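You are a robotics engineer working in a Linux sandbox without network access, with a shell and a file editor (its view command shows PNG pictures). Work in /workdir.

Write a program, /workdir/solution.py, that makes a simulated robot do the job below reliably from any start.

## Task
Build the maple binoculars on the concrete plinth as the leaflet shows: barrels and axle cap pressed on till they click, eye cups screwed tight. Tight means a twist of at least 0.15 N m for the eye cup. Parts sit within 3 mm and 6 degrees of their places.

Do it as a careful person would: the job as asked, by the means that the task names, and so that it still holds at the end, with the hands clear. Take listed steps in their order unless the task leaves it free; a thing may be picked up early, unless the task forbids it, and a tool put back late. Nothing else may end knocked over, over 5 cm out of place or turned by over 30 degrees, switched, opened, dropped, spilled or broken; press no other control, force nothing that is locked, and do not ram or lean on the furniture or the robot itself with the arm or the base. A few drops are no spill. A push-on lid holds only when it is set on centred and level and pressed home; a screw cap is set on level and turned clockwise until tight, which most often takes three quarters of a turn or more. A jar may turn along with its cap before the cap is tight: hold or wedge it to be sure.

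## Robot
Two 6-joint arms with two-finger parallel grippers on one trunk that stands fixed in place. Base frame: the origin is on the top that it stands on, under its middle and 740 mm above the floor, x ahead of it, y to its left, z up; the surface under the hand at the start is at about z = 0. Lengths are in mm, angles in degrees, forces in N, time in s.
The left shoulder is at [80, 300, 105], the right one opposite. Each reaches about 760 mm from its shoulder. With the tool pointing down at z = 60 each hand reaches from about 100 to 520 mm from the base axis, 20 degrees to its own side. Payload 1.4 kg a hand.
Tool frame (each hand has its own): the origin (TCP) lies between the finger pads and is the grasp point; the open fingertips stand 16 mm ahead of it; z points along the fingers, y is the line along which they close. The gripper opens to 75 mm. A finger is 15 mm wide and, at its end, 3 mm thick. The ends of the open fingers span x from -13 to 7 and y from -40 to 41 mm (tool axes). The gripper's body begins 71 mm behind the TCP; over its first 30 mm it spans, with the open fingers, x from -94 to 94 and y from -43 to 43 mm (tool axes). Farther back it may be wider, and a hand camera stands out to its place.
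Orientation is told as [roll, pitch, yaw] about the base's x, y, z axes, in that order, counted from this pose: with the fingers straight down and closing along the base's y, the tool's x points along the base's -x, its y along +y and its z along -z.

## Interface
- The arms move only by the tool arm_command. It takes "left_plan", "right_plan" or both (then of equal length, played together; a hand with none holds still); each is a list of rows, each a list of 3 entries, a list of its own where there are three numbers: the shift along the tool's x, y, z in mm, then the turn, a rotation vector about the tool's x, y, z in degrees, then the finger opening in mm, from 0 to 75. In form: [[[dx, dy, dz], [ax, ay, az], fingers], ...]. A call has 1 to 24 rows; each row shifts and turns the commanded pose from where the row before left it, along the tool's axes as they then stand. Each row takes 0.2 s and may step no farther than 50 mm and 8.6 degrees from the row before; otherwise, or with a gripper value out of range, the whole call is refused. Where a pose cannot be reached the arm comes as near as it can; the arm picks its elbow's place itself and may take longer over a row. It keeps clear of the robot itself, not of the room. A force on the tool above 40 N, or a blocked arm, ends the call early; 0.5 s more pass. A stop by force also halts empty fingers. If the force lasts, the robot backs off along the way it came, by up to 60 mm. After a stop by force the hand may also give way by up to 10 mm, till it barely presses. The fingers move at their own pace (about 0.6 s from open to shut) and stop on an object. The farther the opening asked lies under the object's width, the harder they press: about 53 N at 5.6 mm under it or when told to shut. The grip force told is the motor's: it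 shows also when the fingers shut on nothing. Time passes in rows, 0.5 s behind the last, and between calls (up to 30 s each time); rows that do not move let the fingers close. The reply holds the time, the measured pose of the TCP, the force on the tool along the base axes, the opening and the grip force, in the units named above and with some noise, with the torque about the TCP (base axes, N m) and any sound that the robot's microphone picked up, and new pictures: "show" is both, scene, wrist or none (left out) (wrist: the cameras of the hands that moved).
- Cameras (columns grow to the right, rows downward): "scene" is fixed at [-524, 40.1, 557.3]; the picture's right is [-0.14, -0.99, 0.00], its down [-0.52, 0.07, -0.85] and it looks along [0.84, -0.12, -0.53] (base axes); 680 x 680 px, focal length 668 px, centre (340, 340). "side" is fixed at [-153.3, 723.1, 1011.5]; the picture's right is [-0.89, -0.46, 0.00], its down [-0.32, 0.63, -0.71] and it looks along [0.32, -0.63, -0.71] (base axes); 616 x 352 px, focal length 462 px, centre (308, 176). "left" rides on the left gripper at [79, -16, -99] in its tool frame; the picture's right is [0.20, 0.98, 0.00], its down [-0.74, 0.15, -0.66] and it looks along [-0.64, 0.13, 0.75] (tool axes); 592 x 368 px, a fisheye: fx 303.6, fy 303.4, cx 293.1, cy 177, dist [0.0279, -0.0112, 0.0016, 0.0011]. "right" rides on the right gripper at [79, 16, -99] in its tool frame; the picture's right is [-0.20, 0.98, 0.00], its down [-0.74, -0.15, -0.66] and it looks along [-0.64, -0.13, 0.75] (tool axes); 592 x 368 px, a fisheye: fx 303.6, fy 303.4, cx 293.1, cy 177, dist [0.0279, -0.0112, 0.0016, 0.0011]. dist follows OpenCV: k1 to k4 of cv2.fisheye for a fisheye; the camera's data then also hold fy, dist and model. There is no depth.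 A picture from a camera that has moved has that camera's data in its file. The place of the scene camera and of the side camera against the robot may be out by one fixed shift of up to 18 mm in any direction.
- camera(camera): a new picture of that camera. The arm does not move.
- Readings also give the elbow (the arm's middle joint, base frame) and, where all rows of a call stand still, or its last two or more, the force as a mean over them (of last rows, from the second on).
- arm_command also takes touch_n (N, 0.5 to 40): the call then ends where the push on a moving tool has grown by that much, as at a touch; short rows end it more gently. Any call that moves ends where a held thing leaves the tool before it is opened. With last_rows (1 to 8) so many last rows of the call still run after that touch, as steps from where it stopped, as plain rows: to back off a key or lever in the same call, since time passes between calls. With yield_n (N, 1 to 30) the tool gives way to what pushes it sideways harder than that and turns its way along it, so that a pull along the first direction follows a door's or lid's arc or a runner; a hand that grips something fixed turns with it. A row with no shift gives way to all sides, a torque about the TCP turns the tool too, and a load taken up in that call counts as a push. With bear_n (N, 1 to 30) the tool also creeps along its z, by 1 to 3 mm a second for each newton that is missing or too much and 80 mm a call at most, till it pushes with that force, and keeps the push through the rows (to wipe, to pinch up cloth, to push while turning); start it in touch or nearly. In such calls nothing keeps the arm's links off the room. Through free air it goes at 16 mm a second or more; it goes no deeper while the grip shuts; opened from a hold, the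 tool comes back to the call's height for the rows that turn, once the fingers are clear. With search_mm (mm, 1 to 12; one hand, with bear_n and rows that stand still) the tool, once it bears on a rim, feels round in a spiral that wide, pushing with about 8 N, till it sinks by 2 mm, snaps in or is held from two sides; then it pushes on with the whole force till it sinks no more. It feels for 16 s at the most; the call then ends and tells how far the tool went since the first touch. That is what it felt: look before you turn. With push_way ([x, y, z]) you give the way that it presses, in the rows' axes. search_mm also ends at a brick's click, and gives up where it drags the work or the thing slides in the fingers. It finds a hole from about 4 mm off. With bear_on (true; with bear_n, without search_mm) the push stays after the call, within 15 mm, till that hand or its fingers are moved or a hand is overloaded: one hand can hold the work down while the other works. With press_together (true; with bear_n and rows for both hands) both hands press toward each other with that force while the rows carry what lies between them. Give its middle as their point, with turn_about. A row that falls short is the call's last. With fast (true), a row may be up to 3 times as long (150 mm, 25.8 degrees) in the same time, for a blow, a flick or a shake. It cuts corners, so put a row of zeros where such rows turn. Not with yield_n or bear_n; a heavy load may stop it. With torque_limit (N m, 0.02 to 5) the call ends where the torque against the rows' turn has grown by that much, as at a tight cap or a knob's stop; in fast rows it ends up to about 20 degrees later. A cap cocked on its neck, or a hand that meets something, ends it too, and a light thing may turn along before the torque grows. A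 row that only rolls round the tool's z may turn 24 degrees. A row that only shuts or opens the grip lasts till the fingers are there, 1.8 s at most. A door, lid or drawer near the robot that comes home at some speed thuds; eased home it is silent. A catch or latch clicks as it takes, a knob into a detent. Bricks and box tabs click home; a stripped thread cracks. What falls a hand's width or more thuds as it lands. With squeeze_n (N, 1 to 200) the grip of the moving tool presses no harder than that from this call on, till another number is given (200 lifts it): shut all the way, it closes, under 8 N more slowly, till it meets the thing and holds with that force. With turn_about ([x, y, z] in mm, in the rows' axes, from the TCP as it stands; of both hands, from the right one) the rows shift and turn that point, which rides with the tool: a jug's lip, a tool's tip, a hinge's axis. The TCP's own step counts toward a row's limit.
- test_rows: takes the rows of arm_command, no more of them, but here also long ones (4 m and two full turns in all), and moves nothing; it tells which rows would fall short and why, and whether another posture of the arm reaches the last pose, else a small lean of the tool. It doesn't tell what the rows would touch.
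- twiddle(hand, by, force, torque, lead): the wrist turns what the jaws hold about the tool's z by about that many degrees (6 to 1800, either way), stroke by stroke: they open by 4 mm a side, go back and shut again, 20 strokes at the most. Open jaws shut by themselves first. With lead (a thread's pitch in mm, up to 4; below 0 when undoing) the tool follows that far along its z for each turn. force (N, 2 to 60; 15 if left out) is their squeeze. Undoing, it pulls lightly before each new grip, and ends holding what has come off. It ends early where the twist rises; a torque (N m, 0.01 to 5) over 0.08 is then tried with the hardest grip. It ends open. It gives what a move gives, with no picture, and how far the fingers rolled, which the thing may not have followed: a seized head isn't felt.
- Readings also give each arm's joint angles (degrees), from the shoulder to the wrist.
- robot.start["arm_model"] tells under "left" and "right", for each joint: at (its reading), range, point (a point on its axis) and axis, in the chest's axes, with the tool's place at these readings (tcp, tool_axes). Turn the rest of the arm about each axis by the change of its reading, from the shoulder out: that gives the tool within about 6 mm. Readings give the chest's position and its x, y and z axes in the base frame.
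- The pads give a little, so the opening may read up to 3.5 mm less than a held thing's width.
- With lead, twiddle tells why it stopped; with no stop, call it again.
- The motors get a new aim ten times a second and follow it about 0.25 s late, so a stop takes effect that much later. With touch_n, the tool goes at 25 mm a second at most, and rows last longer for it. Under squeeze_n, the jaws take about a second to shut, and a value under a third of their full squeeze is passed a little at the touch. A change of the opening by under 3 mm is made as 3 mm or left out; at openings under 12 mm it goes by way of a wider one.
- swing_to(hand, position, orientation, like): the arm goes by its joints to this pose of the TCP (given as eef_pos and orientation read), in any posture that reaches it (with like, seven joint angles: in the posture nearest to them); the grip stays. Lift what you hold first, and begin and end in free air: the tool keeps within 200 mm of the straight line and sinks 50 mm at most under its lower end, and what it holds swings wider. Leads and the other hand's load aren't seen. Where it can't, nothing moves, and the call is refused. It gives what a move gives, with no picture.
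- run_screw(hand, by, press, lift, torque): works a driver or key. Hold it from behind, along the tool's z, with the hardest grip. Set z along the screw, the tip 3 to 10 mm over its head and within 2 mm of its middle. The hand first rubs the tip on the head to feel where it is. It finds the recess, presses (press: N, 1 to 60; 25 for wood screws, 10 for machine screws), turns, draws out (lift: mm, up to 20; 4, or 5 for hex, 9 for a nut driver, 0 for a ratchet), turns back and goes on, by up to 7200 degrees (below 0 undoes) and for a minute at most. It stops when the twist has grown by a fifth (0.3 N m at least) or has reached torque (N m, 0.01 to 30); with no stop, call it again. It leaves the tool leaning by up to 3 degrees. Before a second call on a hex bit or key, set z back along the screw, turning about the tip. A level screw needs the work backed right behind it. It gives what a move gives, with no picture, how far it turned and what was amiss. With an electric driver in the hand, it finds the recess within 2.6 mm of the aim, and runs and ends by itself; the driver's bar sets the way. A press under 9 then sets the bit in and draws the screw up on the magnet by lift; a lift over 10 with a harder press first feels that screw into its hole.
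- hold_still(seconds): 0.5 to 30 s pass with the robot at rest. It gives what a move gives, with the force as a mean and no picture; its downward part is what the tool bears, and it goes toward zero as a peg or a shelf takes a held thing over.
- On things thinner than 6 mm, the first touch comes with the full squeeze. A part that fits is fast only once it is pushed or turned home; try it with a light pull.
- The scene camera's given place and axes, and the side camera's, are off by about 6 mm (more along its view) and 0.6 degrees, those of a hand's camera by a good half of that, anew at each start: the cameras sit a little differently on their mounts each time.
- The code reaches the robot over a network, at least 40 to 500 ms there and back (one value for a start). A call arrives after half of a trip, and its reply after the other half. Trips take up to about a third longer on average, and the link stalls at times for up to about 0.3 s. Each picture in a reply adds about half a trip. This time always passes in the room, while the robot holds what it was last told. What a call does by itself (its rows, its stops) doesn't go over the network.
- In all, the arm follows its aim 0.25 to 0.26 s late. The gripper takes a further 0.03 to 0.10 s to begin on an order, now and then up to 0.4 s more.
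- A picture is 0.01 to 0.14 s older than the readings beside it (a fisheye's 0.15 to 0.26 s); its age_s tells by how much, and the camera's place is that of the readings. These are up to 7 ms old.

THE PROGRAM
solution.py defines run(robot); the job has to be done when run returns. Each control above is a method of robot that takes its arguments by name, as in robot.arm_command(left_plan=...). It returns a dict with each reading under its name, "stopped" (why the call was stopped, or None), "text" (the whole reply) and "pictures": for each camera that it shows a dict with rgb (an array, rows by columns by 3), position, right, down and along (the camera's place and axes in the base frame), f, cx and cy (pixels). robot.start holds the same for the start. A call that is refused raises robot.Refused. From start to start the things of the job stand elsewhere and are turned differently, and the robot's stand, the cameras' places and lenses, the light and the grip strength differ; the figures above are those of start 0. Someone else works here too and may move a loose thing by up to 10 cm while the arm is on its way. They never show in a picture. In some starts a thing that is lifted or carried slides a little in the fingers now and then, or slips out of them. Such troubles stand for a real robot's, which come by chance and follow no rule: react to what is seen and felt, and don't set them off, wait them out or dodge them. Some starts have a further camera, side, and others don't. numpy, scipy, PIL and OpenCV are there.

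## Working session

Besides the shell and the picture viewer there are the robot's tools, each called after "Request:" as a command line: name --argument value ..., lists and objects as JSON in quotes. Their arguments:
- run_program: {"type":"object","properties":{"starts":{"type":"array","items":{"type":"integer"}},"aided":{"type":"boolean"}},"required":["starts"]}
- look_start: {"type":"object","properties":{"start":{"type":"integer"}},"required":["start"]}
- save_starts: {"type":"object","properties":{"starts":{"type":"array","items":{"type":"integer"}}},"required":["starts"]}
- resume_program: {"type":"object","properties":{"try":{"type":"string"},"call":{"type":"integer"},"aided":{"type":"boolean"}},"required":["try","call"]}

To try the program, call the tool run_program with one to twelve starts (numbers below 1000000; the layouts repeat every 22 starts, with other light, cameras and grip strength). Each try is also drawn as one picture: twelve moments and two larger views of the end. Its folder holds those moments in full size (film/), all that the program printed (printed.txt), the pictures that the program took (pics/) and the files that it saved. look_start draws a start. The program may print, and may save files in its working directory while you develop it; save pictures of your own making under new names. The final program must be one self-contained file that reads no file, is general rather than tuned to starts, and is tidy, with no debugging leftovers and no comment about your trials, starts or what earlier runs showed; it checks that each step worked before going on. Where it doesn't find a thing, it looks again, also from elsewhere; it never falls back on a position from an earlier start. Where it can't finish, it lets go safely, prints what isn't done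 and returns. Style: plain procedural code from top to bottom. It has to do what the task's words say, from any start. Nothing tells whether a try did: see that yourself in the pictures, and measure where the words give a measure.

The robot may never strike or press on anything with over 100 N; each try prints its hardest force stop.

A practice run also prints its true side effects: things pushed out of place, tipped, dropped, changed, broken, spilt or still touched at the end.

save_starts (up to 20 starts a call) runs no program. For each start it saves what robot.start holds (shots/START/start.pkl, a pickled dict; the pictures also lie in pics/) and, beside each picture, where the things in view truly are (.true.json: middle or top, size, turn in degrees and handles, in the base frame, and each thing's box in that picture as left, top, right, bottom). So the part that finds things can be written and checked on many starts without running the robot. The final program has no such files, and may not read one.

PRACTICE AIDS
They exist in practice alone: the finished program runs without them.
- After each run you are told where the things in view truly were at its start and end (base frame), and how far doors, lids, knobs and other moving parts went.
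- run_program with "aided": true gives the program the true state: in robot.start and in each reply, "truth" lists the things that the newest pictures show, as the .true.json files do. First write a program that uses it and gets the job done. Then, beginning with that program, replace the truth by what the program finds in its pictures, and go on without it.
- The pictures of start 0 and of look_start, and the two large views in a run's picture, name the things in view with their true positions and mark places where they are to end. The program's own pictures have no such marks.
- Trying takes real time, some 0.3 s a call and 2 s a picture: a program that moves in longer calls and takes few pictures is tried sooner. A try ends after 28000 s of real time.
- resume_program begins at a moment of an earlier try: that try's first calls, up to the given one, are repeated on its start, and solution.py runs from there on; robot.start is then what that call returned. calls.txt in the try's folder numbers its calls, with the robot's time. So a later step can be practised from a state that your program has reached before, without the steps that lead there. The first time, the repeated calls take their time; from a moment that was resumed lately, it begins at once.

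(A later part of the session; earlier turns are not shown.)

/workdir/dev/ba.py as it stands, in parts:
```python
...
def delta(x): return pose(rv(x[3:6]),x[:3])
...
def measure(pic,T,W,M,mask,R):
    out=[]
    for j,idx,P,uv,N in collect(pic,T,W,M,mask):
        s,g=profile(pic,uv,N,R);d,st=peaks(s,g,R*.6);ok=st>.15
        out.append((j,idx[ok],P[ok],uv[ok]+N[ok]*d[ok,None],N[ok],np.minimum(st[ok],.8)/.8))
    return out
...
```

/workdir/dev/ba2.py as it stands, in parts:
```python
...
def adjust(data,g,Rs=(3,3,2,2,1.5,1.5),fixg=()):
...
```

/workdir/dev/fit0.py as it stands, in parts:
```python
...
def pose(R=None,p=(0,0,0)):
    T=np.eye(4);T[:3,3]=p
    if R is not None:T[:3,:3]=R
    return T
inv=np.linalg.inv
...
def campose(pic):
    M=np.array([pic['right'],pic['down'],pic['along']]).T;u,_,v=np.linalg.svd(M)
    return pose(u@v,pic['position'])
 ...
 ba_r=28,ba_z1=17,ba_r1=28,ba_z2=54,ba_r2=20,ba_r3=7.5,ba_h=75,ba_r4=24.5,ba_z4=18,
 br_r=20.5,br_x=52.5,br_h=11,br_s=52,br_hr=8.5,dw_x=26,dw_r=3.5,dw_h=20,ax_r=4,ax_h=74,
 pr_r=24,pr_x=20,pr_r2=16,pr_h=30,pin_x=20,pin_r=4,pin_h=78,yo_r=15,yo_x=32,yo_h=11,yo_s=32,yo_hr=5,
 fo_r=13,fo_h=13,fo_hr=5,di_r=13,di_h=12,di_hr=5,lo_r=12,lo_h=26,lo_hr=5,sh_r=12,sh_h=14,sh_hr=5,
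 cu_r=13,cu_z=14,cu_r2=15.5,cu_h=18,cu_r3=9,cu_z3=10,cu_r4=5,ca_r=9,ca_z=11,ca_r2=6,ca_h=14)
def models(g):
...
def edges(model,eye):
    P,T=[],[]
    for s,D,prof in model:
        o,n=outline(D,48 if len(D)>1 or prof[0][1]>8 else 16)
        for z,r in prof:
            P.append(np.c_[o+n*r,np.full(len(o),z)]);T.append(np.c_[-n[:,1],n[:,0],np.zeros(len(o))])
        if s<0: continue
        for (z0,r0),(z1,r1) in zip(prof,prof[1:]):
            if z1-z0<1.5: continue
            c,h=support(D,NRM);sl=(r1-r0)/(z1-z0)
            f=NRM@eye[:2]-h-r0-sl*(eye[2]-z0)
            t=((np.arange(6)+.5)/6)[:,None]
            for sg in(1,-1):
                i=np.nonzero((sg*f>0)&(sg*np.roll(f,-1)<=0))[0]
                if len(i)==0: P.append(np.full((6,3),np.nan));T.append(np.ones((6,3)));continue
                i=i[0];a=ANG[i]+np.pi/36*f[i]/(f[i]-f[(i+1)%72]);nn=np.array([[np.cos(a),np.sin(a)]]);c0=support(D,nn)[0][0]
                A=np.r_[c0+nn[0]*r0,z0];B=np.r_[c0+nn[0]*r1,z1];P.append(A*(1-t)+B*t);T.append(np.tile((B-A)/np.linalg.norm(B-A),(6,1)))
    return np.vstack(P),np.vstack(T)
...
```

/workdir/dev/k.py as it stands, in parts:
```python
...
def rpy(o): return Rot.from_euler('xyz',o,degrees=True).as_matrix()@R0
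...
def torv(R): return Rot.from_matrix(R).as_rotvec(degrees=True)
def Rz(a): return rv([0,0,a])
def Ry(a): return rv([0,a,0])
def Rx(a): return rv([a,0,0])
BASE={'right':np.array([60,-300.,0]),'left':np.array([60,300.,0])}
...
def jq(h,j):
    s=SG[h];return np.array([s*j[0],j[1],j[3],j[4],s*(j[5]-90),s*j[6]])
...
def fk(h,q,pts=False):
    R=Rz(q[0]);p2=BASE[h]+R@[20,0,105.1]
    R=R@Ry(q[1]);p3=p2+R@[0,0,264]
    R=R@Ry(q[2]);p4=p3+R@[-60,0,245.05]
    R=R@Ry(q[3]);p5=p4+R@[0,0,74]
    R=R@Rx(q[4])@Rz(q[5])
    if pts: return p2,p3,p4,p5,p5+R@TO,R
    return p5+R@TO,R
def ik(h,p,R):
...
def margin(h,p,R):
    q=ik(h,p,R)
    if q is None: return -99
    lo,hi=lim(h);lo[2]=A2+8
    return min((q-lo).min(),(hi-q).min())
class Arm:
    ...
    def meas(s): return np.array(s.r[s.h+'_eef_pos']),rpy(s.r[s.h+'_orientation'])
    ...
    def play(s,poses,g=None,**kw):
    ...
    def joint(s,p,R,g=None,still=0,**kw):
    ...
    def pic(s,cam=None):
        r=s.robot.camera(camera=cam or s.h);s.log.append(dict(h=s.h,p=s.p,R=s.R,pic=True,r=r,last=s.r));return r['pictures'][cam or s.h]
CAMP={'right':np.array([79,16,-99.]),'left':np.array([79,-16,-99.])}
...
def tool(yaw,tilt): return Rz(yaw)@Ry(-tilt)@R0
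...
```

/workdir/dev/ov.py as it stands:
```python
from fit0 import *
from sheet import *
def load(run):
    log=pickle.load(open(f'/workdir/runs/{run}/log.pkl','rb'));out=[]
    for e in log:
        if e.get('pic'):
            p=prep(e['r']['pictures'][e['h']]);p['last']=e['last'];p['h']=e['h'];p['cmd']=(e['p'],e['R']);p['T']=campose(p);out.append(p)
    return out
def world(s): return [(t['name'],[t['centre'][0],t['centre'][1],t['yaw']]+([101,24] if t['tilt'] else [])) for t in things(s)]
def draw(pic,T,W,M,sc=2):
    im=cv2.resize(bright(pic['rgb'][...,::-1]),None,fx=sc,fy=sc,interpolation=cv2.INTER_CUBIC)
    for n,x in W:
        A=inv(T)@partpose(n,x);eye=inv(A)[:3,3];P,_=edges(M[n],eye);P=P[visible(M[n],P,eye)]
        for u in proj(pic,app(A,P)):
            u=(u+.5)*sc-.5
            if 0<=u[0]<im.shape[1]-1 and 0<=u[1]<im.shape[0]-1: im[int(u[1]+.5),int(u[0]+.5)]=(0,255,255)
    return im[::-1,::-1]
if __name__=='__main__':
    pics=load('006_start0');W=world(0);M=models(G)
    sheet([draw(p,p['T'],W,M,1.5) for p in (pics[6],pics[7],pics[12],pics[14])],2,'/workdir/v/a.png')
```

View /workdir/v/a.png

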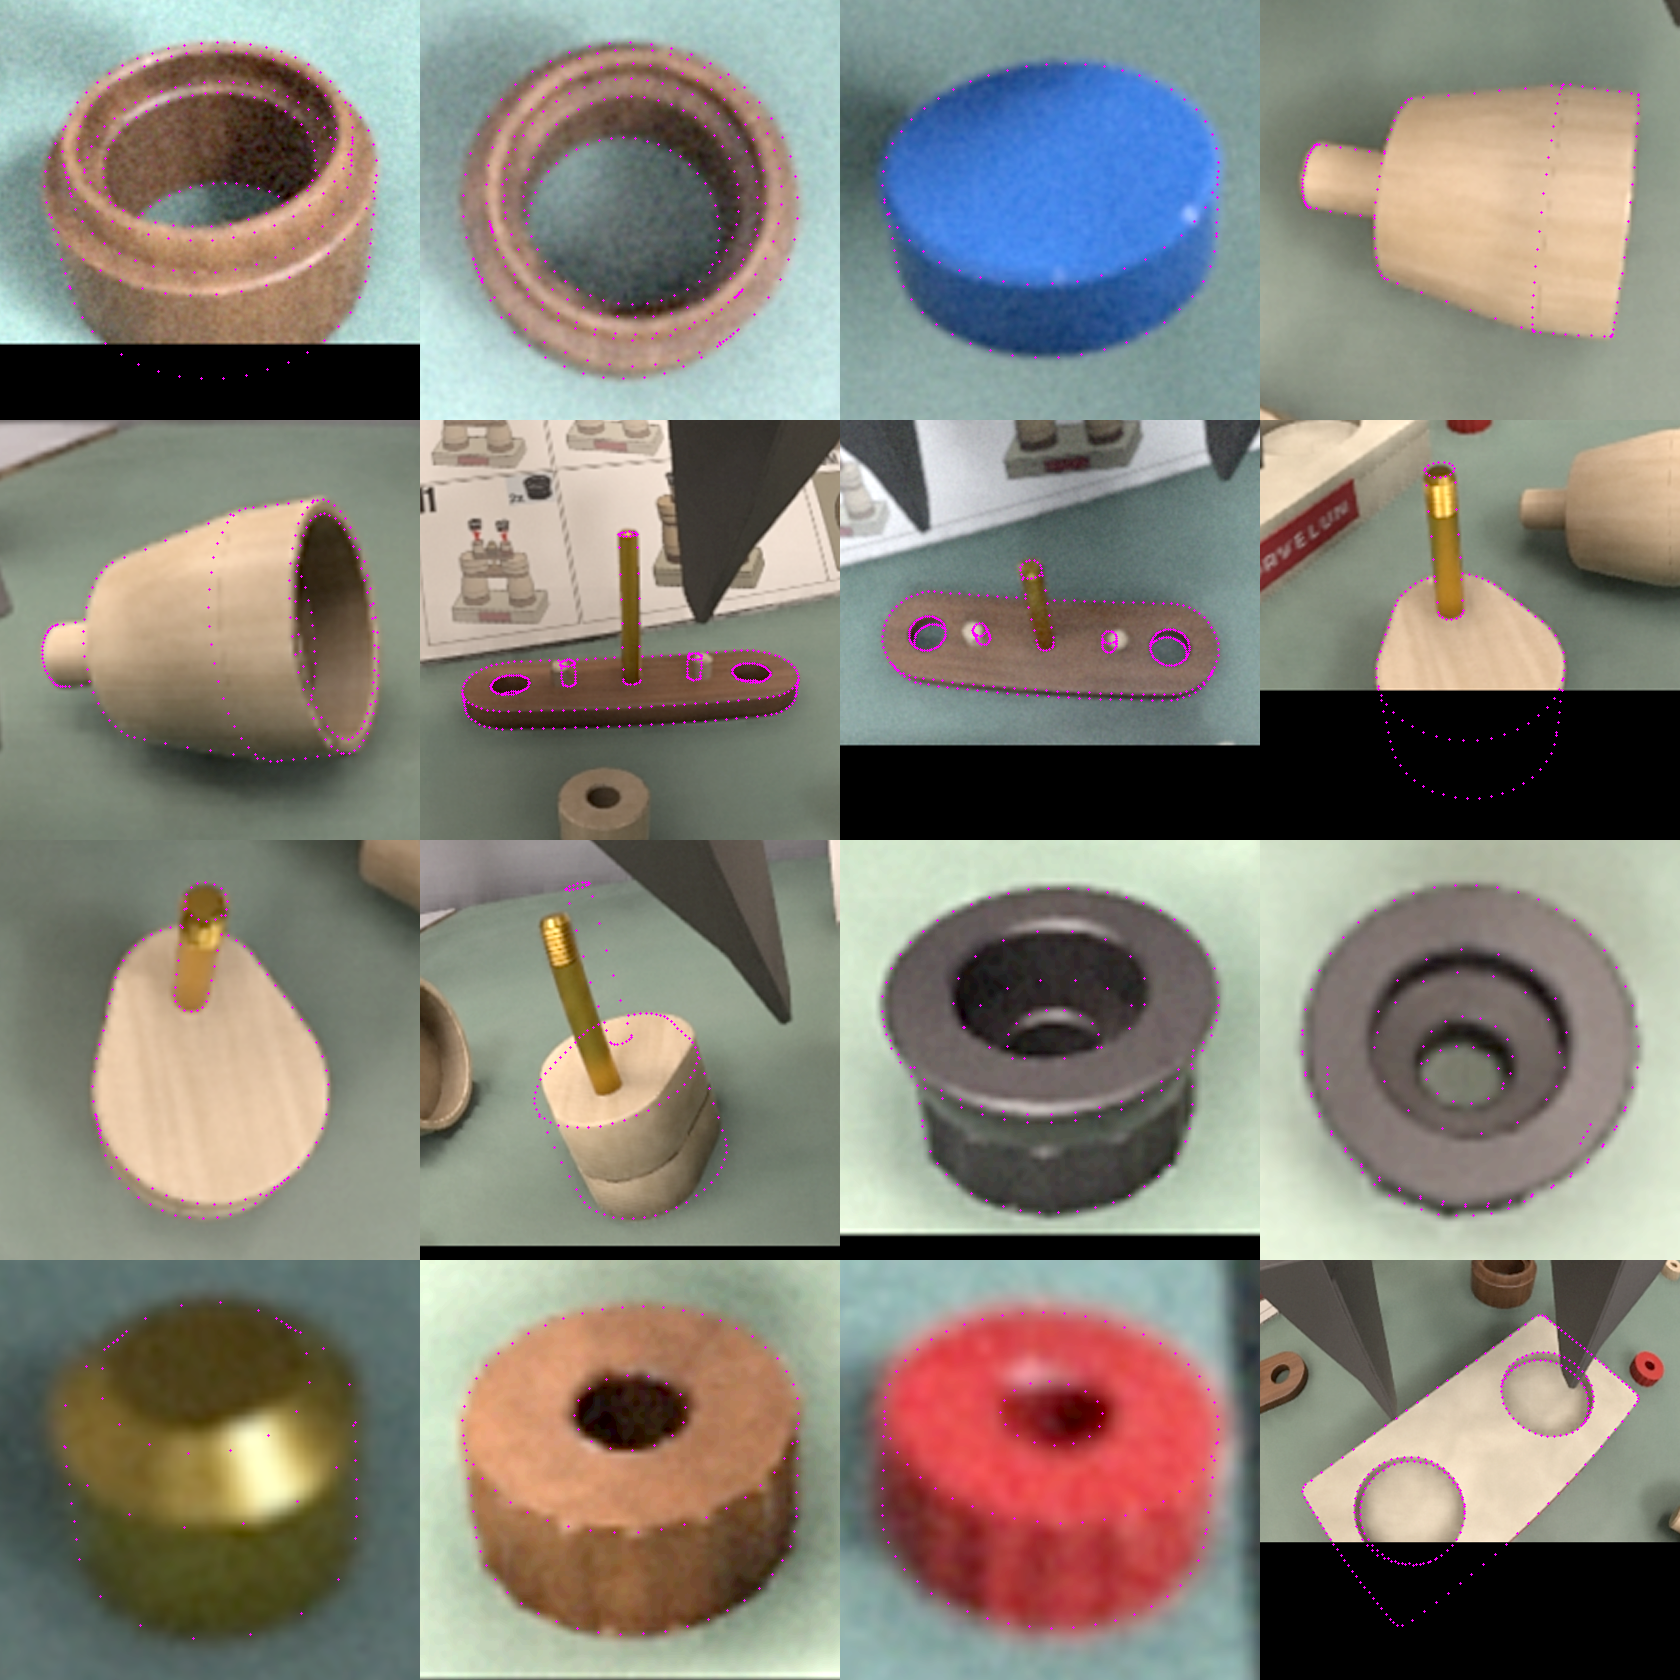

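```bash
cd /workdir/dev; python3 - <<'E'
import re
s=open('fit0.py').read()
s=s.replace("P.append(np.c_[o+n*r,np.full(len(o),z)])","P.append(np.c_[o+n*r,np.full(len(o),z+(.5 if z==0 else 0))])")
s=s.replace("dw_x=26,","dw_x=31,").replace("ca_r=9,ca_z=11,ca_r2=6,ca_h=14","ca_r=8.5,ca_z=11,ca_r2=5.5,ca_h=14")
open('fit0.py','w').write(s)
E
cat > ba3.py <<'E'
from ba2 import *
data,g=pickle.load(open('ba1.pkl','rb'));g.update(dw_x=31,dw_r=3,ca_r=8.5,ca_z=11,ca_r2=5.5,ca_h=14,cu_z=14,cu_h=17,ba_r1=28)
M=models(g)
for pics,W,mask in data:
    for j,(n,x) in enumerate(W):
        if n=='prism housing':
            sc=[]
            for f in(0,180):
                w=[(n,[x[0],x[1],x[2]+f])];sc.append(sum(m[5].sum() for p in pics for m in measure(p,p['Tt'],w,M,mask,1.5)))
            print(x,sc)
            if sc[1]>sc[0]: x[2]+=180
g=adjust(data,g,(3,2,2,1.5,1.5));print({k:round(float(v),1) for k,v in g.items()})
pickle.dump((data,g),open('ba1.pkl','wb'))
for pics,W,_ in data: print([(n[:5],np.round(x,1).tolist()) for n,x in W if n[:5] in('maple','prism','cap','concr')])
E
python3 ba3.py
cat > em.py <<'E'
from ba import *
np.set_printoptions(precision=2)
def fkT(h,q): p,R=fk(h,q);return pose(R,p)
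def axes(h,q):
    p2,p3,p4,p5,p,R=fk(h,q,True);y=Rz(q[0])[:,1];x5=(Rz(q[0])@Ry(q[1]+q[2]+q[3]))[:,0]
    return np.array([BASE[h],p2,p3,p4,p5,p5]),np.array([[0,0,1],y,y,y,x5,R[:,2]])
def grav(h,q):
    p2,p3,p4,p5,p,R=fk(h,q,True);P,A=axes(h,q)
    ms=[(1.2,(p2+p3)/2,1),(1.,(p3+p4)/2,2),(.4,(p4+p5)/2,3),(.4,p5,4),(.6,p5+R@[8,0,70],5)]
    return np.array([sum(np.cross(c-P[j],[0,0,-9.81*m])@A[j] for m,c,k in ms if k>=j) for j in range(6)])/1000
if __name__=='__main__':
  data,g=pickle.load(open('ba1.pkl','rb'))
  for pics,W,_ in data:
    h='right';Q=[];C=[]
    for p in pics:
        l=p['last'];T=pose(rpy(l[h+'_orientation']),l[h+'_eef_pos']);Q.append(jq(h,l[h+'_joint angles']));C.append(inv(T)@p['T'])
    C0=C[0];print('cam in tool',C0[:3,3],np.std([c[:3,3] for c in C],0))
    def res(x):
        o=[]
        for p,q in zip(pics,Q):
            T=fkT(h,q+x[:6]+x[12:18]*grav(h,q))@C0@delta(x[6:12]);D=inv(T)@p['Tt'];o.append(np.r_[D[:3,3],torv(D[:3,:3])*3])
        return np.r_[np.ravel(o),x[:6]*.05,x[6:9]*.2,x[9:12]*1.5,x[12:]*.2]
    x=least_squares(res,np.zeros(18)).x;print(x.reshape(3,6));print(res(x)[:-18].reshape(-1,6)/[1,1,1,3,3,3])
E
python3 em.py
```

```text
[np.float64(110.9048779302783), np.float64(92.7536244873181), np.float64(1.9748150458267595)] [np.float32(233.47055), np.float32(365.1108)]
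[np.float64(717.9108800803638), np.float64(-339.4421811648121), np.float64(24.94405685972172)] [np.float32(721.62006), np.float32(363.43246)]
[np.float64(208.31058552881294), np.float64(-0.10505292712023227), np.float64(61.01056027414866)] [np.float32(179.82997), np.float32(571.468)]
[np.float64(262.1491564598217), np.float64(-298.94574677398776), np.float64(1.0618938168186896)] [np.float32(196.13042), np.float32(56.93988)]
3 0.347050752092135
2 0.2892552281793497
2 0.2795445593350556
1.5 0.27151834624081184
1.5 0.2672006979576953
{'pl_x': 95.2, 'pl_y': 45.1, 'pl_c': 4.7, 'pl_h': 31.5, 'S': 52.0, 'rec_r': 28.4, 'rec_z': 22.0, 'ho_r': 27.9, 'ho_z': 24.5, 'ho_r2': 23.5, 'ho_h': 32.0, 'ho_r3': 20.9, 'ho_z2': 24.5, 'ho_r4': 17.8, 'le_r': 20.5, 'le_h': 13.0, 'ba_r': 27.8, 'ba_z1': 17.6, 'ba_r1': 28.4, 'ba_z2': 52.2, 'ba_r2': 21.6, 'ba_r3': 7.8, 'ba_h': 74.2, 'ba_r4': 24.2, 'ba_z4': 15.2, 'br_r': 20.9, 'br_x': 51.7, 'br_h': 9.1, 'br_s': 52.0, 'br_hr': 8.3, 'dw_x': 30.2, 'dw_r': 3.8, 'dw_h': 17.7, 'ax_r': 3.5, 'ax_h': 72.4, 'pr_r': 23.8, 'pr_x': 19.8, 'pr_r2': 16.3, 'pr_h': 31.4, 'pin_x': 19.9, 'pin_r': 3.4, 'pin_h': 78.0, 'yo_r': 14.8, 'yo_x': 32.0, 'yo_h': 9.8, 'yo_s': 32.0, 'yo_hr': 4.3, 'fo_r': 13.1, 'fo_h': 12.3, 'fo_hr': 4.3, 'di_r': 12.9, 'di_h': 11.1, 'di_hr': 3.9, 'lo_r': 12.0, 'lo_h': 25.4, 'lo_hr': 4.2, 'sh_r': 12.2, 'sh_h': 13.2, 'sh_hr': 4.0, 'cu_r': 13.1, 'cu_z': 16.1, 'cu_r2': 15.4, 'cu_h': 16.8, 'cu_r3': 8.8, 'cu_z3': 10.6, 'cu_r4': 4.3, 'ca_r': 7.5, 'ca_z': 9.8, 'ca_r2': 4.7, 'ca_h': 13.9}
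[('concr', [226.4, -72.5, 133.1]), ('prism', [110.9, 92.5, 182.0]), ('prism', [717.8, -339.6, 24.9]), ('maple', [181.2, -192.1, 156.0, 100.6, 24.6]), ('maple', [702.8, -217.7, 9.7, 100.6, 24.0]), ('cap', [454.4, -287.7, 999.0])]
[('concr', [376.3, -220.7, -45.5]), ('prism', [207.7, 0.2, 241.0]), ('prism', [262.2, -298.9, 1.1]), ('maple', [126.3, 95.7, 139.5, 100.5, 23.9]), ('maple', [313.2, -370.9, 52.7, 100.8, 24.3])]
cam in tool [ 80.04  16.63 -99.17] [0.31 0.56 0.38]
[[ -0.8    0.06 -12.94   3.61  -1.14   1.24]
 [  1.72   4.86  10.16   0.21   0.14   0.08]
 [  0.     0.04   2.55  -1.21  -0.24  -0.11]]
[[-1.21 -3.8   0.67 -1.73  1.35  1.12]
 [ 2.42  1.87  1.29  0.06  0.12  0.04]
 [ 7.91  2.34 -0.24  0.27 -0.01 -0.08]
 [ 6.83 -1.03  0.61  0.12  0.21  0.22]
 [ 1.03  3.85  0.89  0.28 -0.29  0.06]
 [ 0.08 -0.06  0.95  0.27 -0.01  0.01]
 [ 4.31  2.45  1.34  0.39 -0.09 -0.18]
 [ 3.28  1.36  3.09 -0.36  0.37  0.25]
 [10.89 -1.98 -0.73  0.58 -0.06 -0.18]
 [10.17 -1.73  0.46  0.08  0.21  0.59]
 [-7.31 -0.7   1.46  0.33 -0.69 -0.06]
 [-7.96 -0.5  -1.07  0.06  0.02 -0.18]
 [-8.88 -0.73  0.19  0.41 -0.66 -0.19]
 [-9.11  0.3  -3.04 -0.14 -0.04 -0.38]
 [-6.09 -0.14 -1.23  0.55 -0.36 -0.53]
 [-6.31 -1.31 -4.24 -1.12 -0.04 -0.5 ]]
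cam in tool [ 78.75  17.56 -98.95] [0.5  0.36 0.27]
[[ 0.45 -1.16 -1.7  -1.06  1.46 -0.6 ]
 [ 3.29 -1.32  2.73  0.23 -0.   -0.17]
 [-0.    0.14  0.4   0.66 -0.79  0.07]]
[[ 0.04 -0.73 -0.48  0.01  0.37  0.26]
 [ 0.11  0.43 -0.65 -0.05  0.41  0.31]
 [-0.69 -0.7  -1.65 -0.1   0.56  0.39]
 [-0.79  0.01 -1.24 -0.09  0.49  0.48]
 [-0.67  0.67 -1.56 -0.26  0.1   0.38]
 [-0.68  0.82 -1.07 -0.37  0.09  0.22]
 [ 0.24 -0.02  0.24  0.06 -0.3   0.17]
 [-0.35 -0.28  0.1  -0.05 -0.13 -0.34]
 [ 1.57  0.42 -1.01 -0.09 -0.08 -0.23]
 [ 0.76  0.49 -0.27 -0.25  0.16 -0.36]
 [ 0.75  0.57  1.51  0.1  -0.43 -0.17]
 [ 0.26 -0.25  1.48  0.3  -0.28 -0.48]
 [ 0.5   0.21  3.04  0.39 -0.69 -0.07]
 [-0.92 -1.69  1.67  0.43 -0.26 -0.61]]
```

```bash
cd /workdir/dev; cat > em2.py <<'E'
from em import *
def mount(start,h):
    m=start['arm_model'][h];u,_,v=np.linalg.svd(np.array(m['tool_axes']).T)
    return inv(pose(u@v,np.array(m['tcp'])+[0,0,105.1]))@campose(start['pictures'][h])
if __name__=='__main__':
  for s in range(4):
    d=pickle.load(open(f'../shots/{s}/start.pkl','rb'))
    for h in BASE: C=mount(d,h);print(h,C[:3,3],torv(C[:3,:3]),end=' ')
    print()
  data,g=pickle.load(open('ba1.pkl','rb'))
  for s,(pics,W,_) in zip((0,4),data):
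    h='right';C0=mount(pickle.load(open(f'../shots/{s}/start.pkl','rb')),h);Q=[]
    for p in pics: T=p['T']@inv(C0);Q.append(ik(h,T[:3,3],T[:3,:3]))
    def res(x):
        o=[]
        for p,q in zip(pics,Q):
            T=pose(p=x[18:21])@fkT(h,q+x[:6]+x[12:18]*grav(h,q))@C0@delta(x[6:12]);D=inv(T)@p['Tt'];o.append(np.r_[D[:3,3],torv(D[:3,:3])*3])
        return np.r_[np.ravel(o),x[:6]*.1,x[6:9]*.2,x[9:12]*1.5,x[12:18]*.5,x[18:]*.03]
    x=least_squares(res,np.zeros(21)).x;print(x[:18].reshape(3,6),x[18:]);print(np.c_[res(x)[:-21].reshape(-1,6)/[1,1,1,3,3,3],np.round(Q)])
E
python3 em2.py
```

```text
right [ 80.28  16.28 -98.92] [-29.51 -36.26  96.82] left [ 80.4  -16.31 -99.08] [-34.36 -27.98  74.69] 
right [ 77.74  16.1  -98.99] [-29.52 -36.21  96.78] left [ 78.16 -16.3  -98.68] [-34.39 -27.94  74.66] 
right [ 80.27  15.98 -98.57] [-29.44 -36.19  96.91] left [ 80.21 -16.67 -98.42] [-34.31 -27.9   74.78] 
right [ 80.22  16.93 -98.78] [-29.52 -36.3   96.7 ] left [ 79.93 -16.09 -98.4 ] [-34.34 -27.98  74.58] 
[[-0.56  0.61 -0.87  3.4  -1.29  1.52]
 [ 2.31 -0.03 -2.43 -0.22  0.13 -0.  ]
 [-0.   -0.02  0.05  0.54 -0.09 -0.02]] [14.55 -3.15 -4.41]
[[ -3.47  -6.17   0.04  -1.37   1.31   1.12   2.    42.    63.    72.    -0.     1.  ]
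 [  0.81   2.48  -0.5    0.2    0.    -0.04   2.    17.   102.    31.     0.     1.  ]
 [  1.04   0.93  -0.82   0.12   0.11  -0.09 -19.    28.    85.    76.     0.     0.  ]
 [  0.85   1.14  -0.51  -0.03   0.21   0.18 -19.    -7.   129.    28.    -0.    -0.  ]
 [ -0.29   1.37  -0.45   0.2   -0.27   0.15   7.    33.    78.    78.    -0.     1.  ]
 [  0.02   1.57  -0.02   0.04   0.06  -0.01   7.    -2.   125.    27.     0.     1.  ]
 [  0.64   0.51  -0.32   0.02  -0.    -0.11  -6.    10.   104.    75.    -0.     0.  ]
 [  0.05   0.22   0.82  -0.15   0.22   0.18  -6.   -26.   137.    39.     0.     0.  ]
 [  0.55  -0.21  -0.85   0.01   0.07  -0.04 -39.    11.   109.    70.     0.    -1.  ]
 [ -0.13   0.05   0.53   0.07   0.13   0.53 -39.   -27.   142.    34.    -1.    -1.  ]
 [ -0.19  -0.33   1.37  -0.09  -0.51   0.1   42.    -3.   116.    77.    -1.     1.  ]
 [ -0.4   -1.06   0.71   0.26  -0.09  -0.22  43.   -41.   135.    56.     1.     1.  ]
 [ -0.38   0.65   0.86   0.38  -0.56  -0.13  53.    18.    86.    81.    -1.    -0.  ]
 [ -0.56   0.03   0.16   0.21  -0.14  -0.45  53.   -17.   126.    37.     1.     1.  ]
 [  0.93   1.03   0.91   0.63  -0.36  -0.51  44.    29.    65.    78.    -0.    -1.  ]
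 [  0.63  -2.22  -2.04  -0.56  -0.16  -0.67  44.     6.   101.    41.     0.    -0.  ]]
[[ 0.38 -0.55 -0.73 -1.51  1.46 -0.68]
 [ 3.01 -0.68  1.69  0.22  0.01 -0.15]
 [ 0.    0.08  0.24  0.56 -0.03  0.01]] [-1.37  0.55  1.1 ]
[[  0.41   0.01  -0.09  -0.1    0.4    0.3    0.     7.   104.    80.    -1.     1.  ]
 [  0.07   0.24   0.1   -0.13   0.46   0.4    0.   -31.   134.    48.    -1.     1.  ]
 [  0.03   0.42  -1.21  -0.1    0.57   0.39 -15.    19.    90.    80.    -0.     1.  ]
 [  0.07   0.41   0.22  -0.13   0.56   0.61 -15.   -16.   128.    39.    -0.     1.  ]
 [ -0.7    1.29  -1.28  -0.25   0.08   0.42  14.    34.    71.    84.    -1.     0.  ]
 [ -0.7    1.21  -0.2   -0.31   0.12   0.28  14.    -2.   119.    33.    -1.     0.  ]
 [ -0.18  -0.28   0.1   -0.06  -0.37   0.09  48.    26.    87.    76.    -1.     0.  ]
 [ -0.63  -0.22  -0.11  -0.04  -0.09  -0.32  47.    -9.   129.    29.    -1.     0.  ]
 [  1.25   0.01  -0.86  -0.05  -0.13  -0.3   44.    26.    81.    68.    -0.     0.  ]
 [  0.57   0.44  -0.17  -0.11   0.19  -0.34  44.     5.   113.    32.    -0.     0.  ]
 [  0.4   -0.42   0.44   0.18  -0.49  -0.24  64.    21.    82.    72.    -0.     0.  ]
 [ -0.14  -0.3    0.62   0.34  -0.29  -0.52  63.     1.   112.    39.    -1.     0.  ]
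 [  0.51  -1.03   2.21   0.38  -0.77  -0.13  80.    27.    84.    78.    -0.    -0.  ]
 [ -0.84  -1.8    0.31   0.44  -0.24  -0.66  80.    -7.   127.    30.    -1.     0.  ]]
```

```bash
cd /workdir; cat > solution.py <<'E'
import sys;sys.path.insert(0,'/workdir/dev')
from k import *
def run(robot):
    log=[];A=Arm(robot,'right',log);A.v=False;out=[]
    A.joint([380,-300,150],tool(0,15),still=2)
    q0=ik('right',A.p,A.R)
    def go(q,still=1):
        A.play([fk('right',q)]*(1+still));p,R=A.meas();out.append((q.copy(),A.q(),p,R,A.r['right_force'],A.r['right_wrist_torque'],A.r['clock']))
    amp=np.array([1.5,1.5,1.5,5,3,3])
    for j in range(6):
        for a in list(np.arange(0,1.01,.125))+list(np.arange(.875,-1.01,-.125))+[-.5,0,.5]:
            q=q0.copy();q[j]+=a*amp[j];go(q,0)
    for k in range(4): go(q,4)
    for f in (60,50,40,30,20,10,0):
        A.play([(A.p,A.R)]*3,g=f)
        A.pic()
    A.play([(A.p,A.R)]*3,g=75);A.pic()
    pickle.dump((log,out),open('log.pkl','wb'))
E
```

```text
(no output)
```

Request:
run_program --starts '[0,3,4,9]'

```text
start 0: the program ran to its end; ended at 171 s after 189 calls; force stops 0; side effects: none; picture: runs/007_start0/film.png
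truly, at the start (base frame, mm): concrete plinth middle [227.0, -72.0, 16.0], turned 133.0 degrees; axle bridge middle [331.0, -27.0, 37.0], turned 118.0 degrees; eyepiece yoke middle [378.0, -261.0, 6.0], turned 28.0 degrees; lens hood middle [64.0, -147.0, 17.0], turned 147.0 degrees; objective lens middle [195.0, 225.0, 8.0], turned -170.0 degrees; prism housing middle [111.0, 93.0, 39.0], turned 2.0 degrees; lens hood middle [280.0, -325.0, 17.0], turned -99.0 degrees; objective lens middle [231.0, -438.0, 8.0], turned 91.0 degrees; prism housing middle [718.0, -339.0, 39.0], turned -155.0 degrees; long eyepiece middle [94.0, -82.0, 13.0], turned 119.0 degrees; short eyepiece middle [495.0, -250.0, 7.0], turned 10.0 degrees; dioptre ring middle [553.0, -333.0, 6.0], turned -95.0 degrees; focus ring middle [233.0, 161.0, 7.0], turned 14.0 degrees; maple barrel middle [181.0, -192.0, 24.0], turned 156.0 degrees; eye cup middle [-13.0, 186.0, 9.0], turned -147.0 degrees; maple barrel middle [703.0, -218.0, 24.0], turned 10.0 degrees
truly, at the end (base frame, mm): concrete plinth middle [227.0, -72.0, 16.0], turned 133.0 degrees; axle bridge middle [331.0, -27.0, 37.0], turned 118.0 degrees; eyepiece yoke middle [378.0, -261.0, 6.0], turned 28.0 degrees; lens hood middle [64.0, -147.0, 17.0], turned 147.0 degrees; objective lens middle [195.0, 225.0, 8.0], turned -170.0 degrees; prism housing middle [111.0, 93.0, 39.0], turned 2.0 degrees; lens hood middle [280.0, -325.0, 17.0], turned -99.0 degrees; objective lens middle [231.0, -438.0, 8.0], turned 91.0 degrees; prism housing middle [718.0, -339.0, 39.0], turned -155.0 degrees; long eyepiece middle [94.0, -82.0, 13.0], turned 119.0 degrees; short eyepiece middle [495.0, -250.0, 7.0], turned 10.0 degrees; dioptre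 ring middle [553.0, -333.0, 6.0], turned -95.0 degrees; focus ring middle [233.0, 161.0, 7.0], turned 14.0 degrees; maple barrel middle [181.0, -192.0, 24.0], turned 156.0 degrees; eye cup middle [-13.0, 186.0, 9.0], turned -147.0 degrees; maple barrel middle [703.0, -218.0, 24.0], turned 10.0 degrees

start 3: the program ran to its end; ended at 163 s after 189 calls; force stops 0; side effects: none; picture: runs/007_start3/film.png
truly, at the start (base frame, mm): concrete plinth middle [358.0, -205.0, 16.0], turned 122.0 degrees; axle bridge middle [426.0, -83.0, 37.0], turned 161.0 degrees; eyepiece yoke middle [623.0, -346.0, 6.0], turned 51.0 degrees; lens hood middle [271.0, -36.0, 17.0], turned -114.0 degrees; objective lens middle [123.0, 66.0, 8.0], turned -177.0 degrees; prism housing middle [176.0, -117.0, 39.0], turned -170.0 degrees; lens hood middle [222.0, -290.0, 17.0], turned -151.0 degrees; objective lens middle [404.0, -378.0, 8.0], turned 74.0 degrees; prism housing middle [725.0, -298.0, 39.0], turned 38.0 degrees; long eyepiece middle [231.0, 83.0, 13.0], turned 25.0 degrees; short eyepiece middle [600.0, -249.0, 7.0], turned -68.0 degrees; dioptre ring middle [509.0, -286.0, 6.0], turned 28.0 degrees; focus ring middle [160.0, 195.0, 7.0], turned 38.0 degrees; maple barrel middle [349.0, 139.0, 24.0], turned -145.0 degrees; eye cup middle [354.0, 15.0, 9.0], turned 113.0 degrees; maple barrel middle [512.0, -517.0, 24.0], turned -168.0 degrees
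truly, at the end (base frame, mm): concrete plinth middle [358.0, -205.0, 16.0], turned 122.0 degrees; axle bridge middle [426.0, -83.0, 37.0], turned 161.0 degrees; eyepiece yoke middle [623.0, -346.0, 6.0], turned 51.0 degrees; lens hood middle [271.0, -36.0, 17.0], turned -114.0 degrees; objective lens middle [123.0, 66.0, 8.0], turned -177.0 degrees; prism housing middle [176.0, -117.0, 39.0], turned -170.0 degrees; lens hood middle [222.0, -290.0, 17.0], turned -151.0 degrees; objective lens middle [404.0, -378.0, 8.0], turned 74.0 degrees; prism housing middle [725.0, -298.0, 39.0], turned 38.0 degrees; long eyepiece middle [231.0, 83.0, 13.0], turned 25.0 degrees; short eyepiece middle [600.0, -249.0, 7.0], turned -68.0 degrees; dioptre ring middle [509.0, -286.0, 6.0], turned 28.0 degrees; focus ring middle [160.0, 195.0, 7.0], turned 38.0 degrees; maple barrel middle [349.0, 139.0, 24.0], turned -145.0 degrees; eye cup middle [354.0, 15.0, 9.0], turned 113.0 degrees; maple barrel middle [512.0, -517.0, 24.0], turned -168.0 degrees

start 4: the program ran to its end; ended at 150 s after 189 calls; force stops 0; side effects: none; picture: runs/007_start4/film.png
truly, at the start (base frame, mm): concrete plinth middle [376.0, -221.0, 16.0], turned -45.0 degrees; axle bridge middle [398.0, -21.0, 37.0], turned -60.0 degrees; eyepiece yoke middle [759.0, -472.0, 6.0], turned 163.0 degrees; lens hood middle [534.0, -232.0, 17.0], turned -112.0 degrees; objective lens middle [151.0, -212.0, 8.0], turned -78.0 degrees; prism housing middle [208.0, 0.0, 39.0], turned 61.0 degrees; lens hood middle [588.0, -340.0, 17.0], turned 40.0 degrees; objective lens middle [760.0, -277.0, 8.0], turned -135.0 degrees; prism housing middle [262.0, -299.0, 39.0], turned -179.0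 degrees; long eyepiece middle [315.0, -54.0, 13.0], turned -163.0 degrees; short eyepiece middle [585.0, -424.0, 7.0], turned -142.0 degrees; dioptre ring middle [450.0, -348.0, 6.0], turned 169.0 degrees; focus ring middle [254.0, -87.0, 7.0], turned 3.0 degrees; maple barrel middle [126.0, 96.0, 24.0], turned 139.0 degrees; eye cup middle [110.0, -7.0, 9.0], turned -71.0 degrees; maple barrel middle [313.0, -371.0, 24.0], turned 53.0 degrees
truly, at the end (base frame, mm): concrete plinth middle [376.0, -221.0, 16.0], turned -45.0 degrees; axle bridge middle [398.0, -21.0, 37.0], turned -60.0 degrees; eyepiece yoke middle [759.0, -472.0, 6.0], turned 163.0 degrees; lens hood middle [534.0, -232.0, 17.0], turned -112.0 degrees; objective lens middle [151.0, -212.0, 8.0], turned -78.0 degrees; prism housing middle [208.0, 0.0, 39.0], turned 61.0 degrees; lens hood middle [588.0, -340.0, 17.0], turned 40.0 degrees; objective lens middle [760.0, -277.0, 8.0], turned -135.0 degrees; prism housing middle [262.0, -299.0, 39.0], turned -179.0 degrees; long eyepiece middle [315.0, -54.0, 13.0], turned -163.0 degrees; short eyepiece middle [585.0, -424.0, 7.0], turned -142.0 degrees; dioptre ring middle [450.0, -348.0, 6.0], turned 169.0 degrees; focus ring middle [254.0, -87.0, 7.0], turned 3.0 degrees; maple barrel middle [126.0, 96.0, 24.0], turned 139.0 degrees; eye cup middle [110.0, -7.0, 9.0], turned -71.0 degrees; maple barrel middle [313.0, -371.0, 24.0], turned 53.0 degrees

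start 9: the program ran to its end; ended at 151 s after 189 calls; force stops 0; side effects: none; picture: runs/007_start9/film.png
truly, at the start (base frame, mm): concrete plinth middle [298.0, -125.0, 16.0], turned -88.0 degrees; axle bridge middle [416.0, -18.0, 37.0], turned 83.0 degrees; eyepiece yoke middle [416.0, -178.0, 6.0], turned -88.0 degrees; lens hood middle [131.0, -14.0, 17.0], turned 30.0 degrees; objective lens middle [283.0, 53.0, 8.0], turned -167.0 degrees; prism housing middle [436.0, 231.0, 39.0], turned 166.0 degrees; lens hood middle [138.0, -139.0, 17.0], turned -56.0 degrees; objective lens middle [186.0, -282.0, 8.0], turned -150.0 degrees; prism housing middle [267.0, -284.0, 39.0], turned 95.0 degrees; long eyepiece middle [217.0, 204.0, 13.0], turned 43.0 degrees; short eyepiece middle [460.0, -460.0, 7.0], turned 70.0 degrees; dioptre ring middle [498.0, -352.0, 6.0], turned -89.0 degrees; focus ring middle [459.0, 114.0, 7.0], turned -157.0 degrees; maple barrel middle [342.0, 319.0, 24.0], turned -69.0 degrees; eye cup middle [252.0, 120.0, 9.0], turned -127.0 degrees; maple barrel middle [380.0, -340.0, 24.0], turned -153.0 degrees
truly, at the end (base frame, mm): concrete plinth middle [298.0, -125.0, 16.0], turned -88.0 degrees; axle bridge middle [416.0, -18.0, 37.0], turned 83.0 degrees; eyepiece yoke middle [416.0, -178.0, 6.0], turned -88.0 degrees; lens hood middle [131.0, -14.0, 17.0], turned 30.0 degrees; objective lens middle [283.0, 53.0, 8.0], turned -167.0 degrees; prism housing middle [436.0, 231.0, 39.0], turned 166.0 degrees; lens hood middle [138.0, -139.0, 17.0], turned -56.0 degrees; objective lens middle [186.0, -282.0, 8.0], turned -150.0 degrees; prism housing middle [267.0, -284.0, 39.0], turned 95.0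 degrees; long eyepiece middle [217.0, 204.0, 13.0], turned 43.0 degrees; short eyepiece middle [460.0, -460.0, 7.0], turned 70.0 degrees; dioptre ring middle [498.0, -352.0, 6.0], turned -89.0 degrees; focus ring middle [459.0, 114.0, 7.0], turned -157.0 degrees; maple barrel middle [342.0, 319.0, 24.0], turned -69.0 degrees; eye cup middle [252.0, 120.0, 9.0], turned -127.0 degrees; maple barrel middle [380.0, -340.0, 24.0], turned -153.0 degrees
```

```bash
cd /workdir; for s in 0 3 4 9; do stat -c '%y' runs/007_start$s/solution.py runs/007_start$s/log.pkl | cut -c12-19 | xargs; done; python3 -c "import matplotlib" ; cd dev; cat > jt.py <<'E'
from k import *
np.set_printoptions(precision=2,linewidth=250)
for s in (0,9):
    log,out=pickle.load(open(f'../runs/007_start{s}/log.pkl','rb'))
    C=np.array([o[0] for o in out]);Q=np.array([ik('right',o[2],o[3]) for o in out]);Qr=np.array([o[1] for o in out]);F=np.array([o[4] for o in out])
    print('start',s,'ik-read',np.abs(Q-Qr).max(0))
    for j in range(6):
        sl=slice(28*j,28*j+28)
        if s==0: print(j,'cmd',' '.join('%5.2f'%x for x in C[sl,j]-C[0,j]))
        print(j,'got',' '.join('%5.1f'%x for x in Qr[sl,j]-C[0,j]))
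    print(Qr[-5:]-C[-5:]); print(F[:28:3].T)
    print([(e['last']['right_gripper_width']) for e in log if e.get('pic')])
E
python3 jt.py
```

```text
09:05:04 09:07:03
09:04:59 09:06:53
09:04:59 09:06:45
09:05:03 09:06:48
start 0 ik-read [0.1  0.14 0.2  0.16 0.09 0.1 ]
0 cmd  0.00  0.19  0.38  0.56  0.75  0.94  1.12  1.31  1.50  1.31  1.12  0.94  0.75  0.56  0.38  0.19  0.00 -0.19 -0.38 -0.56 -0.75 -0.94 -1.12 -1.31 -1.50 -0.75  0.00  0.75
0 got   0.6   0.6   0.7   0.8   0.8   0.9   0.9   1.0   1.1   1.0   1.0   1.0   0.8   0.7   0.7   0.7   0.6   0.4   0.1   0.0  -0.3  -0.3  -0.6  -0.6  -0.9  -0.7  -0.2   0.6
1 cmd  0.00  0.19  0.38  0.56  0.75  0.94  1.12  1.31  1.50  1.31  1.12  0.94  0.75  0.56  0.38  0.19  0.00 -0.19 -0.38 -0.56 -0.75 -0.94 -1.12 -1.31 -1.50 -0.75  0.00  0.75
1 got   0.7   0.7   0.7   0.7   0.7   0.7   0.7   0.7   0.7   0.7   0.7   0.7   0.7   0.7   0.7   0.7   0.7   0.7   0.7   0.7   0.6   0.6   0.6   0.4   0.2   0.2   0.2   0.2
2 cmd  0.00  0.19  0.38  0.56  0.75  0.94  1.12  1.31  1.50  1.31  1.12  0.94  0.75  0.56  0.38  0.19  0.00 -0.19 -0.38 -0.56 -0.75 -0.94 -1.12 -1.31 -1.50 -0.75  0.00  0.75
2 got  -0.0  -0.0  -0.0  -0.0   0.3   0.6   0.6   0.6   0.6   0.7   0.7   0.7   0.6   0.7   0.6   0.6   0.6   0.6   0.5   0.5  -0.1  -0.2  -0.2  -0.2  -0.8  -0.8  -0.8   0.1
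3 cmd  0.00  0.62  1.25  1.88  2.50  3.12  3.75  4.38  5.00  4.38  3.75  3.12  2.50  1.88  1.25  0.62  0.00 -0.62 -1.25 -1.88 -2.50 -3.12 -3.75 -4.38 -5.00 -2.50  0.00  2.50
3 got   0.6   0.6   0.7   0.7   1.1   1.9   2.2   3.1   4.0   4.1   4.0   4.0   3.7   3.4   2.5   2.0   1.5   0.9  -0.1  -0.6  -1.1  -1.7  -2.3  -3.0  -3.5  -3.5  -1.5   1.1
4 cmd  0.00  0.38  0.75  1.12  1.50  1.88  2.25  2.62  3.00  2.62  2.25  1.88  1.50  1.12  0.75  0.38  0.00 -0.38 -0.75 -1.12 -1.50 -1.88 -2.25 -2.62 -3.00 -1.50  0.00  1.50
4 got  -0.4  -0.4  -0.2   0.0   0.7   0.9   1.1   1.7   1.8   2.0   1.9   1.9   1.8   1.8   1.7   1.7   1.2   0.8   0.4   0.0  -0.2  -0.6  -1.0  -1.5  -1.8  -1.7  -1.1   0.3
5 cmd  0.00  0.38  0.75  1.12  1.50  1.88  2.25  2.62  3.00  2.62  2.25  1.88  1.50  1.12  0.75  0.38  0.00 -0.38 -0.75 -1.12 -1.50 -1.88 -2.25 -2.62 -3.00 -1.50  0.00  1.50
5 got   0.4   0.5   0.5   0.5   0.9   1.3   1.7   2.1   2.5   2.6   2.5   2.5   2.5   2.3   2.0   1.4   1.2   0.5   0.4   0.1  -0.2  -0.7  -0.8  -1.7  -1.9  -1.8  -0.6   0.9
[[ 0.2   0.01  0.15  0.63  0.4  -0.6 ]
 [ 0.2   0.01  0.25  0.63  0.4  -0.4 ]
 [ 0.2   0.01  0.25  0.63  0.4  -0.4 ]
 [ 0.2   0.01  0.25  0.63  0.4  -0.4 ]
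 [ 0.2   0.01  0.25  0.63  0.4  -0.4 ]]
[[ 4.7  5.4  3.7  4.5  4.1  4.2  4.6  3.6  3.9  2.9]
 [ 0.9  0.5 -1.2 -0.9  0.2  0.6  1.2  1.8  1.7 -1.9]
 [ 3.1  4.   2.6  2.1  2.4  1.4  2.2  2.1  1.2  1.6]]
[60.0, 50.0, 40.0, 30.0, 20.0, 10.0, 0.0, 74.8]
start 9 ik-read [0.1  0.13 0.24 0.11 0.11 0.12]
0 got   0.4   0.4   0.4   0.5   0.7   0.7   0.8   0.9   0.9   0.9   0.8   0.6   0.6   0.6   0.6   0.6   0.5   0.1  -0.2  -0.2  -0.5  -0.6  -0.8  -0.8  -1.1  -0.9  -0.4   0.3
1 got   0.7   0.7   0.7   0.7   0.7   0.7   0.7   0.7   0.7   0.7   0.7   0.7   0.7   0.7   0.7   0.7   0.7   0.6   0.6   0.6   0.6   0.6   0.6   0.1   0.1   0.1   0.2   0.2
2 got  -0.4  -0.3  -0.3  -0.3   0.1   0.2   0.3   0.5   0.7   0.7   0.7   0.7   0.7   0.7   0.7   0.6   0.6   0.6   0.6   0.2   0.2  -0.1  -0.2  -0.5  -0.6  -0.5  -0.5   0.3
3 got   0.6   0.6   0.6   0.6   1.4   2.1   2.7   3.1   3.9   3.9   3.9   3.9   3.8   3.1   2.4   1.7   1.0   0.5   0.1  -0.6  -1.5  -1.8  -2.6  -3.2  -3.5  -3.4  -1.4   1.0
4 got  -0.7  -0.7  -0.5  -0.1   0.1   0.6   1.1   1.3   1.8   1.8   1.8   1.8   1.7   1.6   1.6   1.5   1.2   0.9   0.5   0.4  -0.2  -0.7  -0.7  -1.3  -1.8  -1.7  -1.5   0.0
5 got   0.1   0.0   0.1   0.4   0.6   1.0   1.2   1.6   2.0   2.0   1.9   1.9   1.9   1.9   1.7   1.3   0.8   0.5   0.1  -0.3  -0.7  -1.1  -1.4  -1.9  -2.3  -2.2  -0.9   0.5
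[[ 0.1   0.01  0.15  0.43  0.1  -1.  ]
 [ 0.1   0.01  0.15  0.43  0.1  -0.7 ]
 [ 0.1   0.01  0.25  0.43  0.1  -0.7 ]
 [ 0.1   0.01  0.25  0.43  0.1  -0.7 ]
 [ 0.1   0.01  0.25  0.43  0.1  -0.7 ]]
[[ 5.3  5.   4.5  2.4  5.4  1.8  4.7  3.8  2.3  3.9]
 [ 1.  -0.2 -0.7  0.8  0.6  1.6  1.5  1.9  0.9 -1.4]
 [ 2.8  3.2  2.8  0.9  3.8  1.2  2.3  1.9  1.2  2.4]]
[60.1, 50.2, 39.9, 30.0, 20.1, 9.9, 0.0, 74.9]Traceback (most recent call last):
  File "<string>", line 1, in <module>
    import matplotlib
ModuleNotFoundError: No module named 'matplotlib'
```

```bash
cd /workdir; cat > solution.py <<'E'
import sys;sys.path.insert(0,'/workdir/dev')
from k import *
def run(robot):
    log=[];A=Arm(robot,'right',log);A.v=False;out=[];rng=np.random.default_rng(0)
    A.joint([380,-300,150],tool(0,15),still=2)
    A.joint([290,-130,170],tool(35,10),still=2)
    q0=ik('right',A.p,A.R)
    def go(q,tag,still=1):
        A.joint(*fk('right',q),still=still);p,R=A.meas();out.append((tag,q.copy(),A.q(),p,R,A.r['right_force'],A.r['right_wrist_torque'],A.r['clock']))
    sg=np.array([1,-1,-1,-1,1,1])
    go(q0-3*sg,'pre');go(q0,'A')
    for k in range(5): go(q0,'A')
    for k in range(24): go(q0+sg*.1*(k+1),'A')
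    q=q0+sg*2.4
    for k in range(20): q=q+sg*.35;go(q,'B')
    for k in range(30): q=q-sg*.35;go(q,'C')
    for j in range(6):
        for s in (1,-1):
            q=q0.copy();q[j]+=5*s;go(q,'pre');go(q0,'D',3);A.pic()
    for k in range(40):
        while True:
            c=np.array([rng.uniform(180,380),rng.uniform(-300,-60),rng.uniform(120,260)])
            az=np.degrees(np.arctan2(-125-c[1]-rng.normal()*60,300-c[0]+rng.normal()*60))
            R=tool(az,rng.uniform(-15,35))@Rx(rng.uniform(-15,15));q=ik('right',c,R)
            if margin('right',c,R)>3 and abs(q[4])<40 and (c+R@CAMP['right'])[2]>150: break
        go(q,'E',3);A.pic()
    pickle.dump(log,open('log.pkl','wb'));pickle.dump(out,open('out.pkl','wb'))
E
```

```text
(no output)
```

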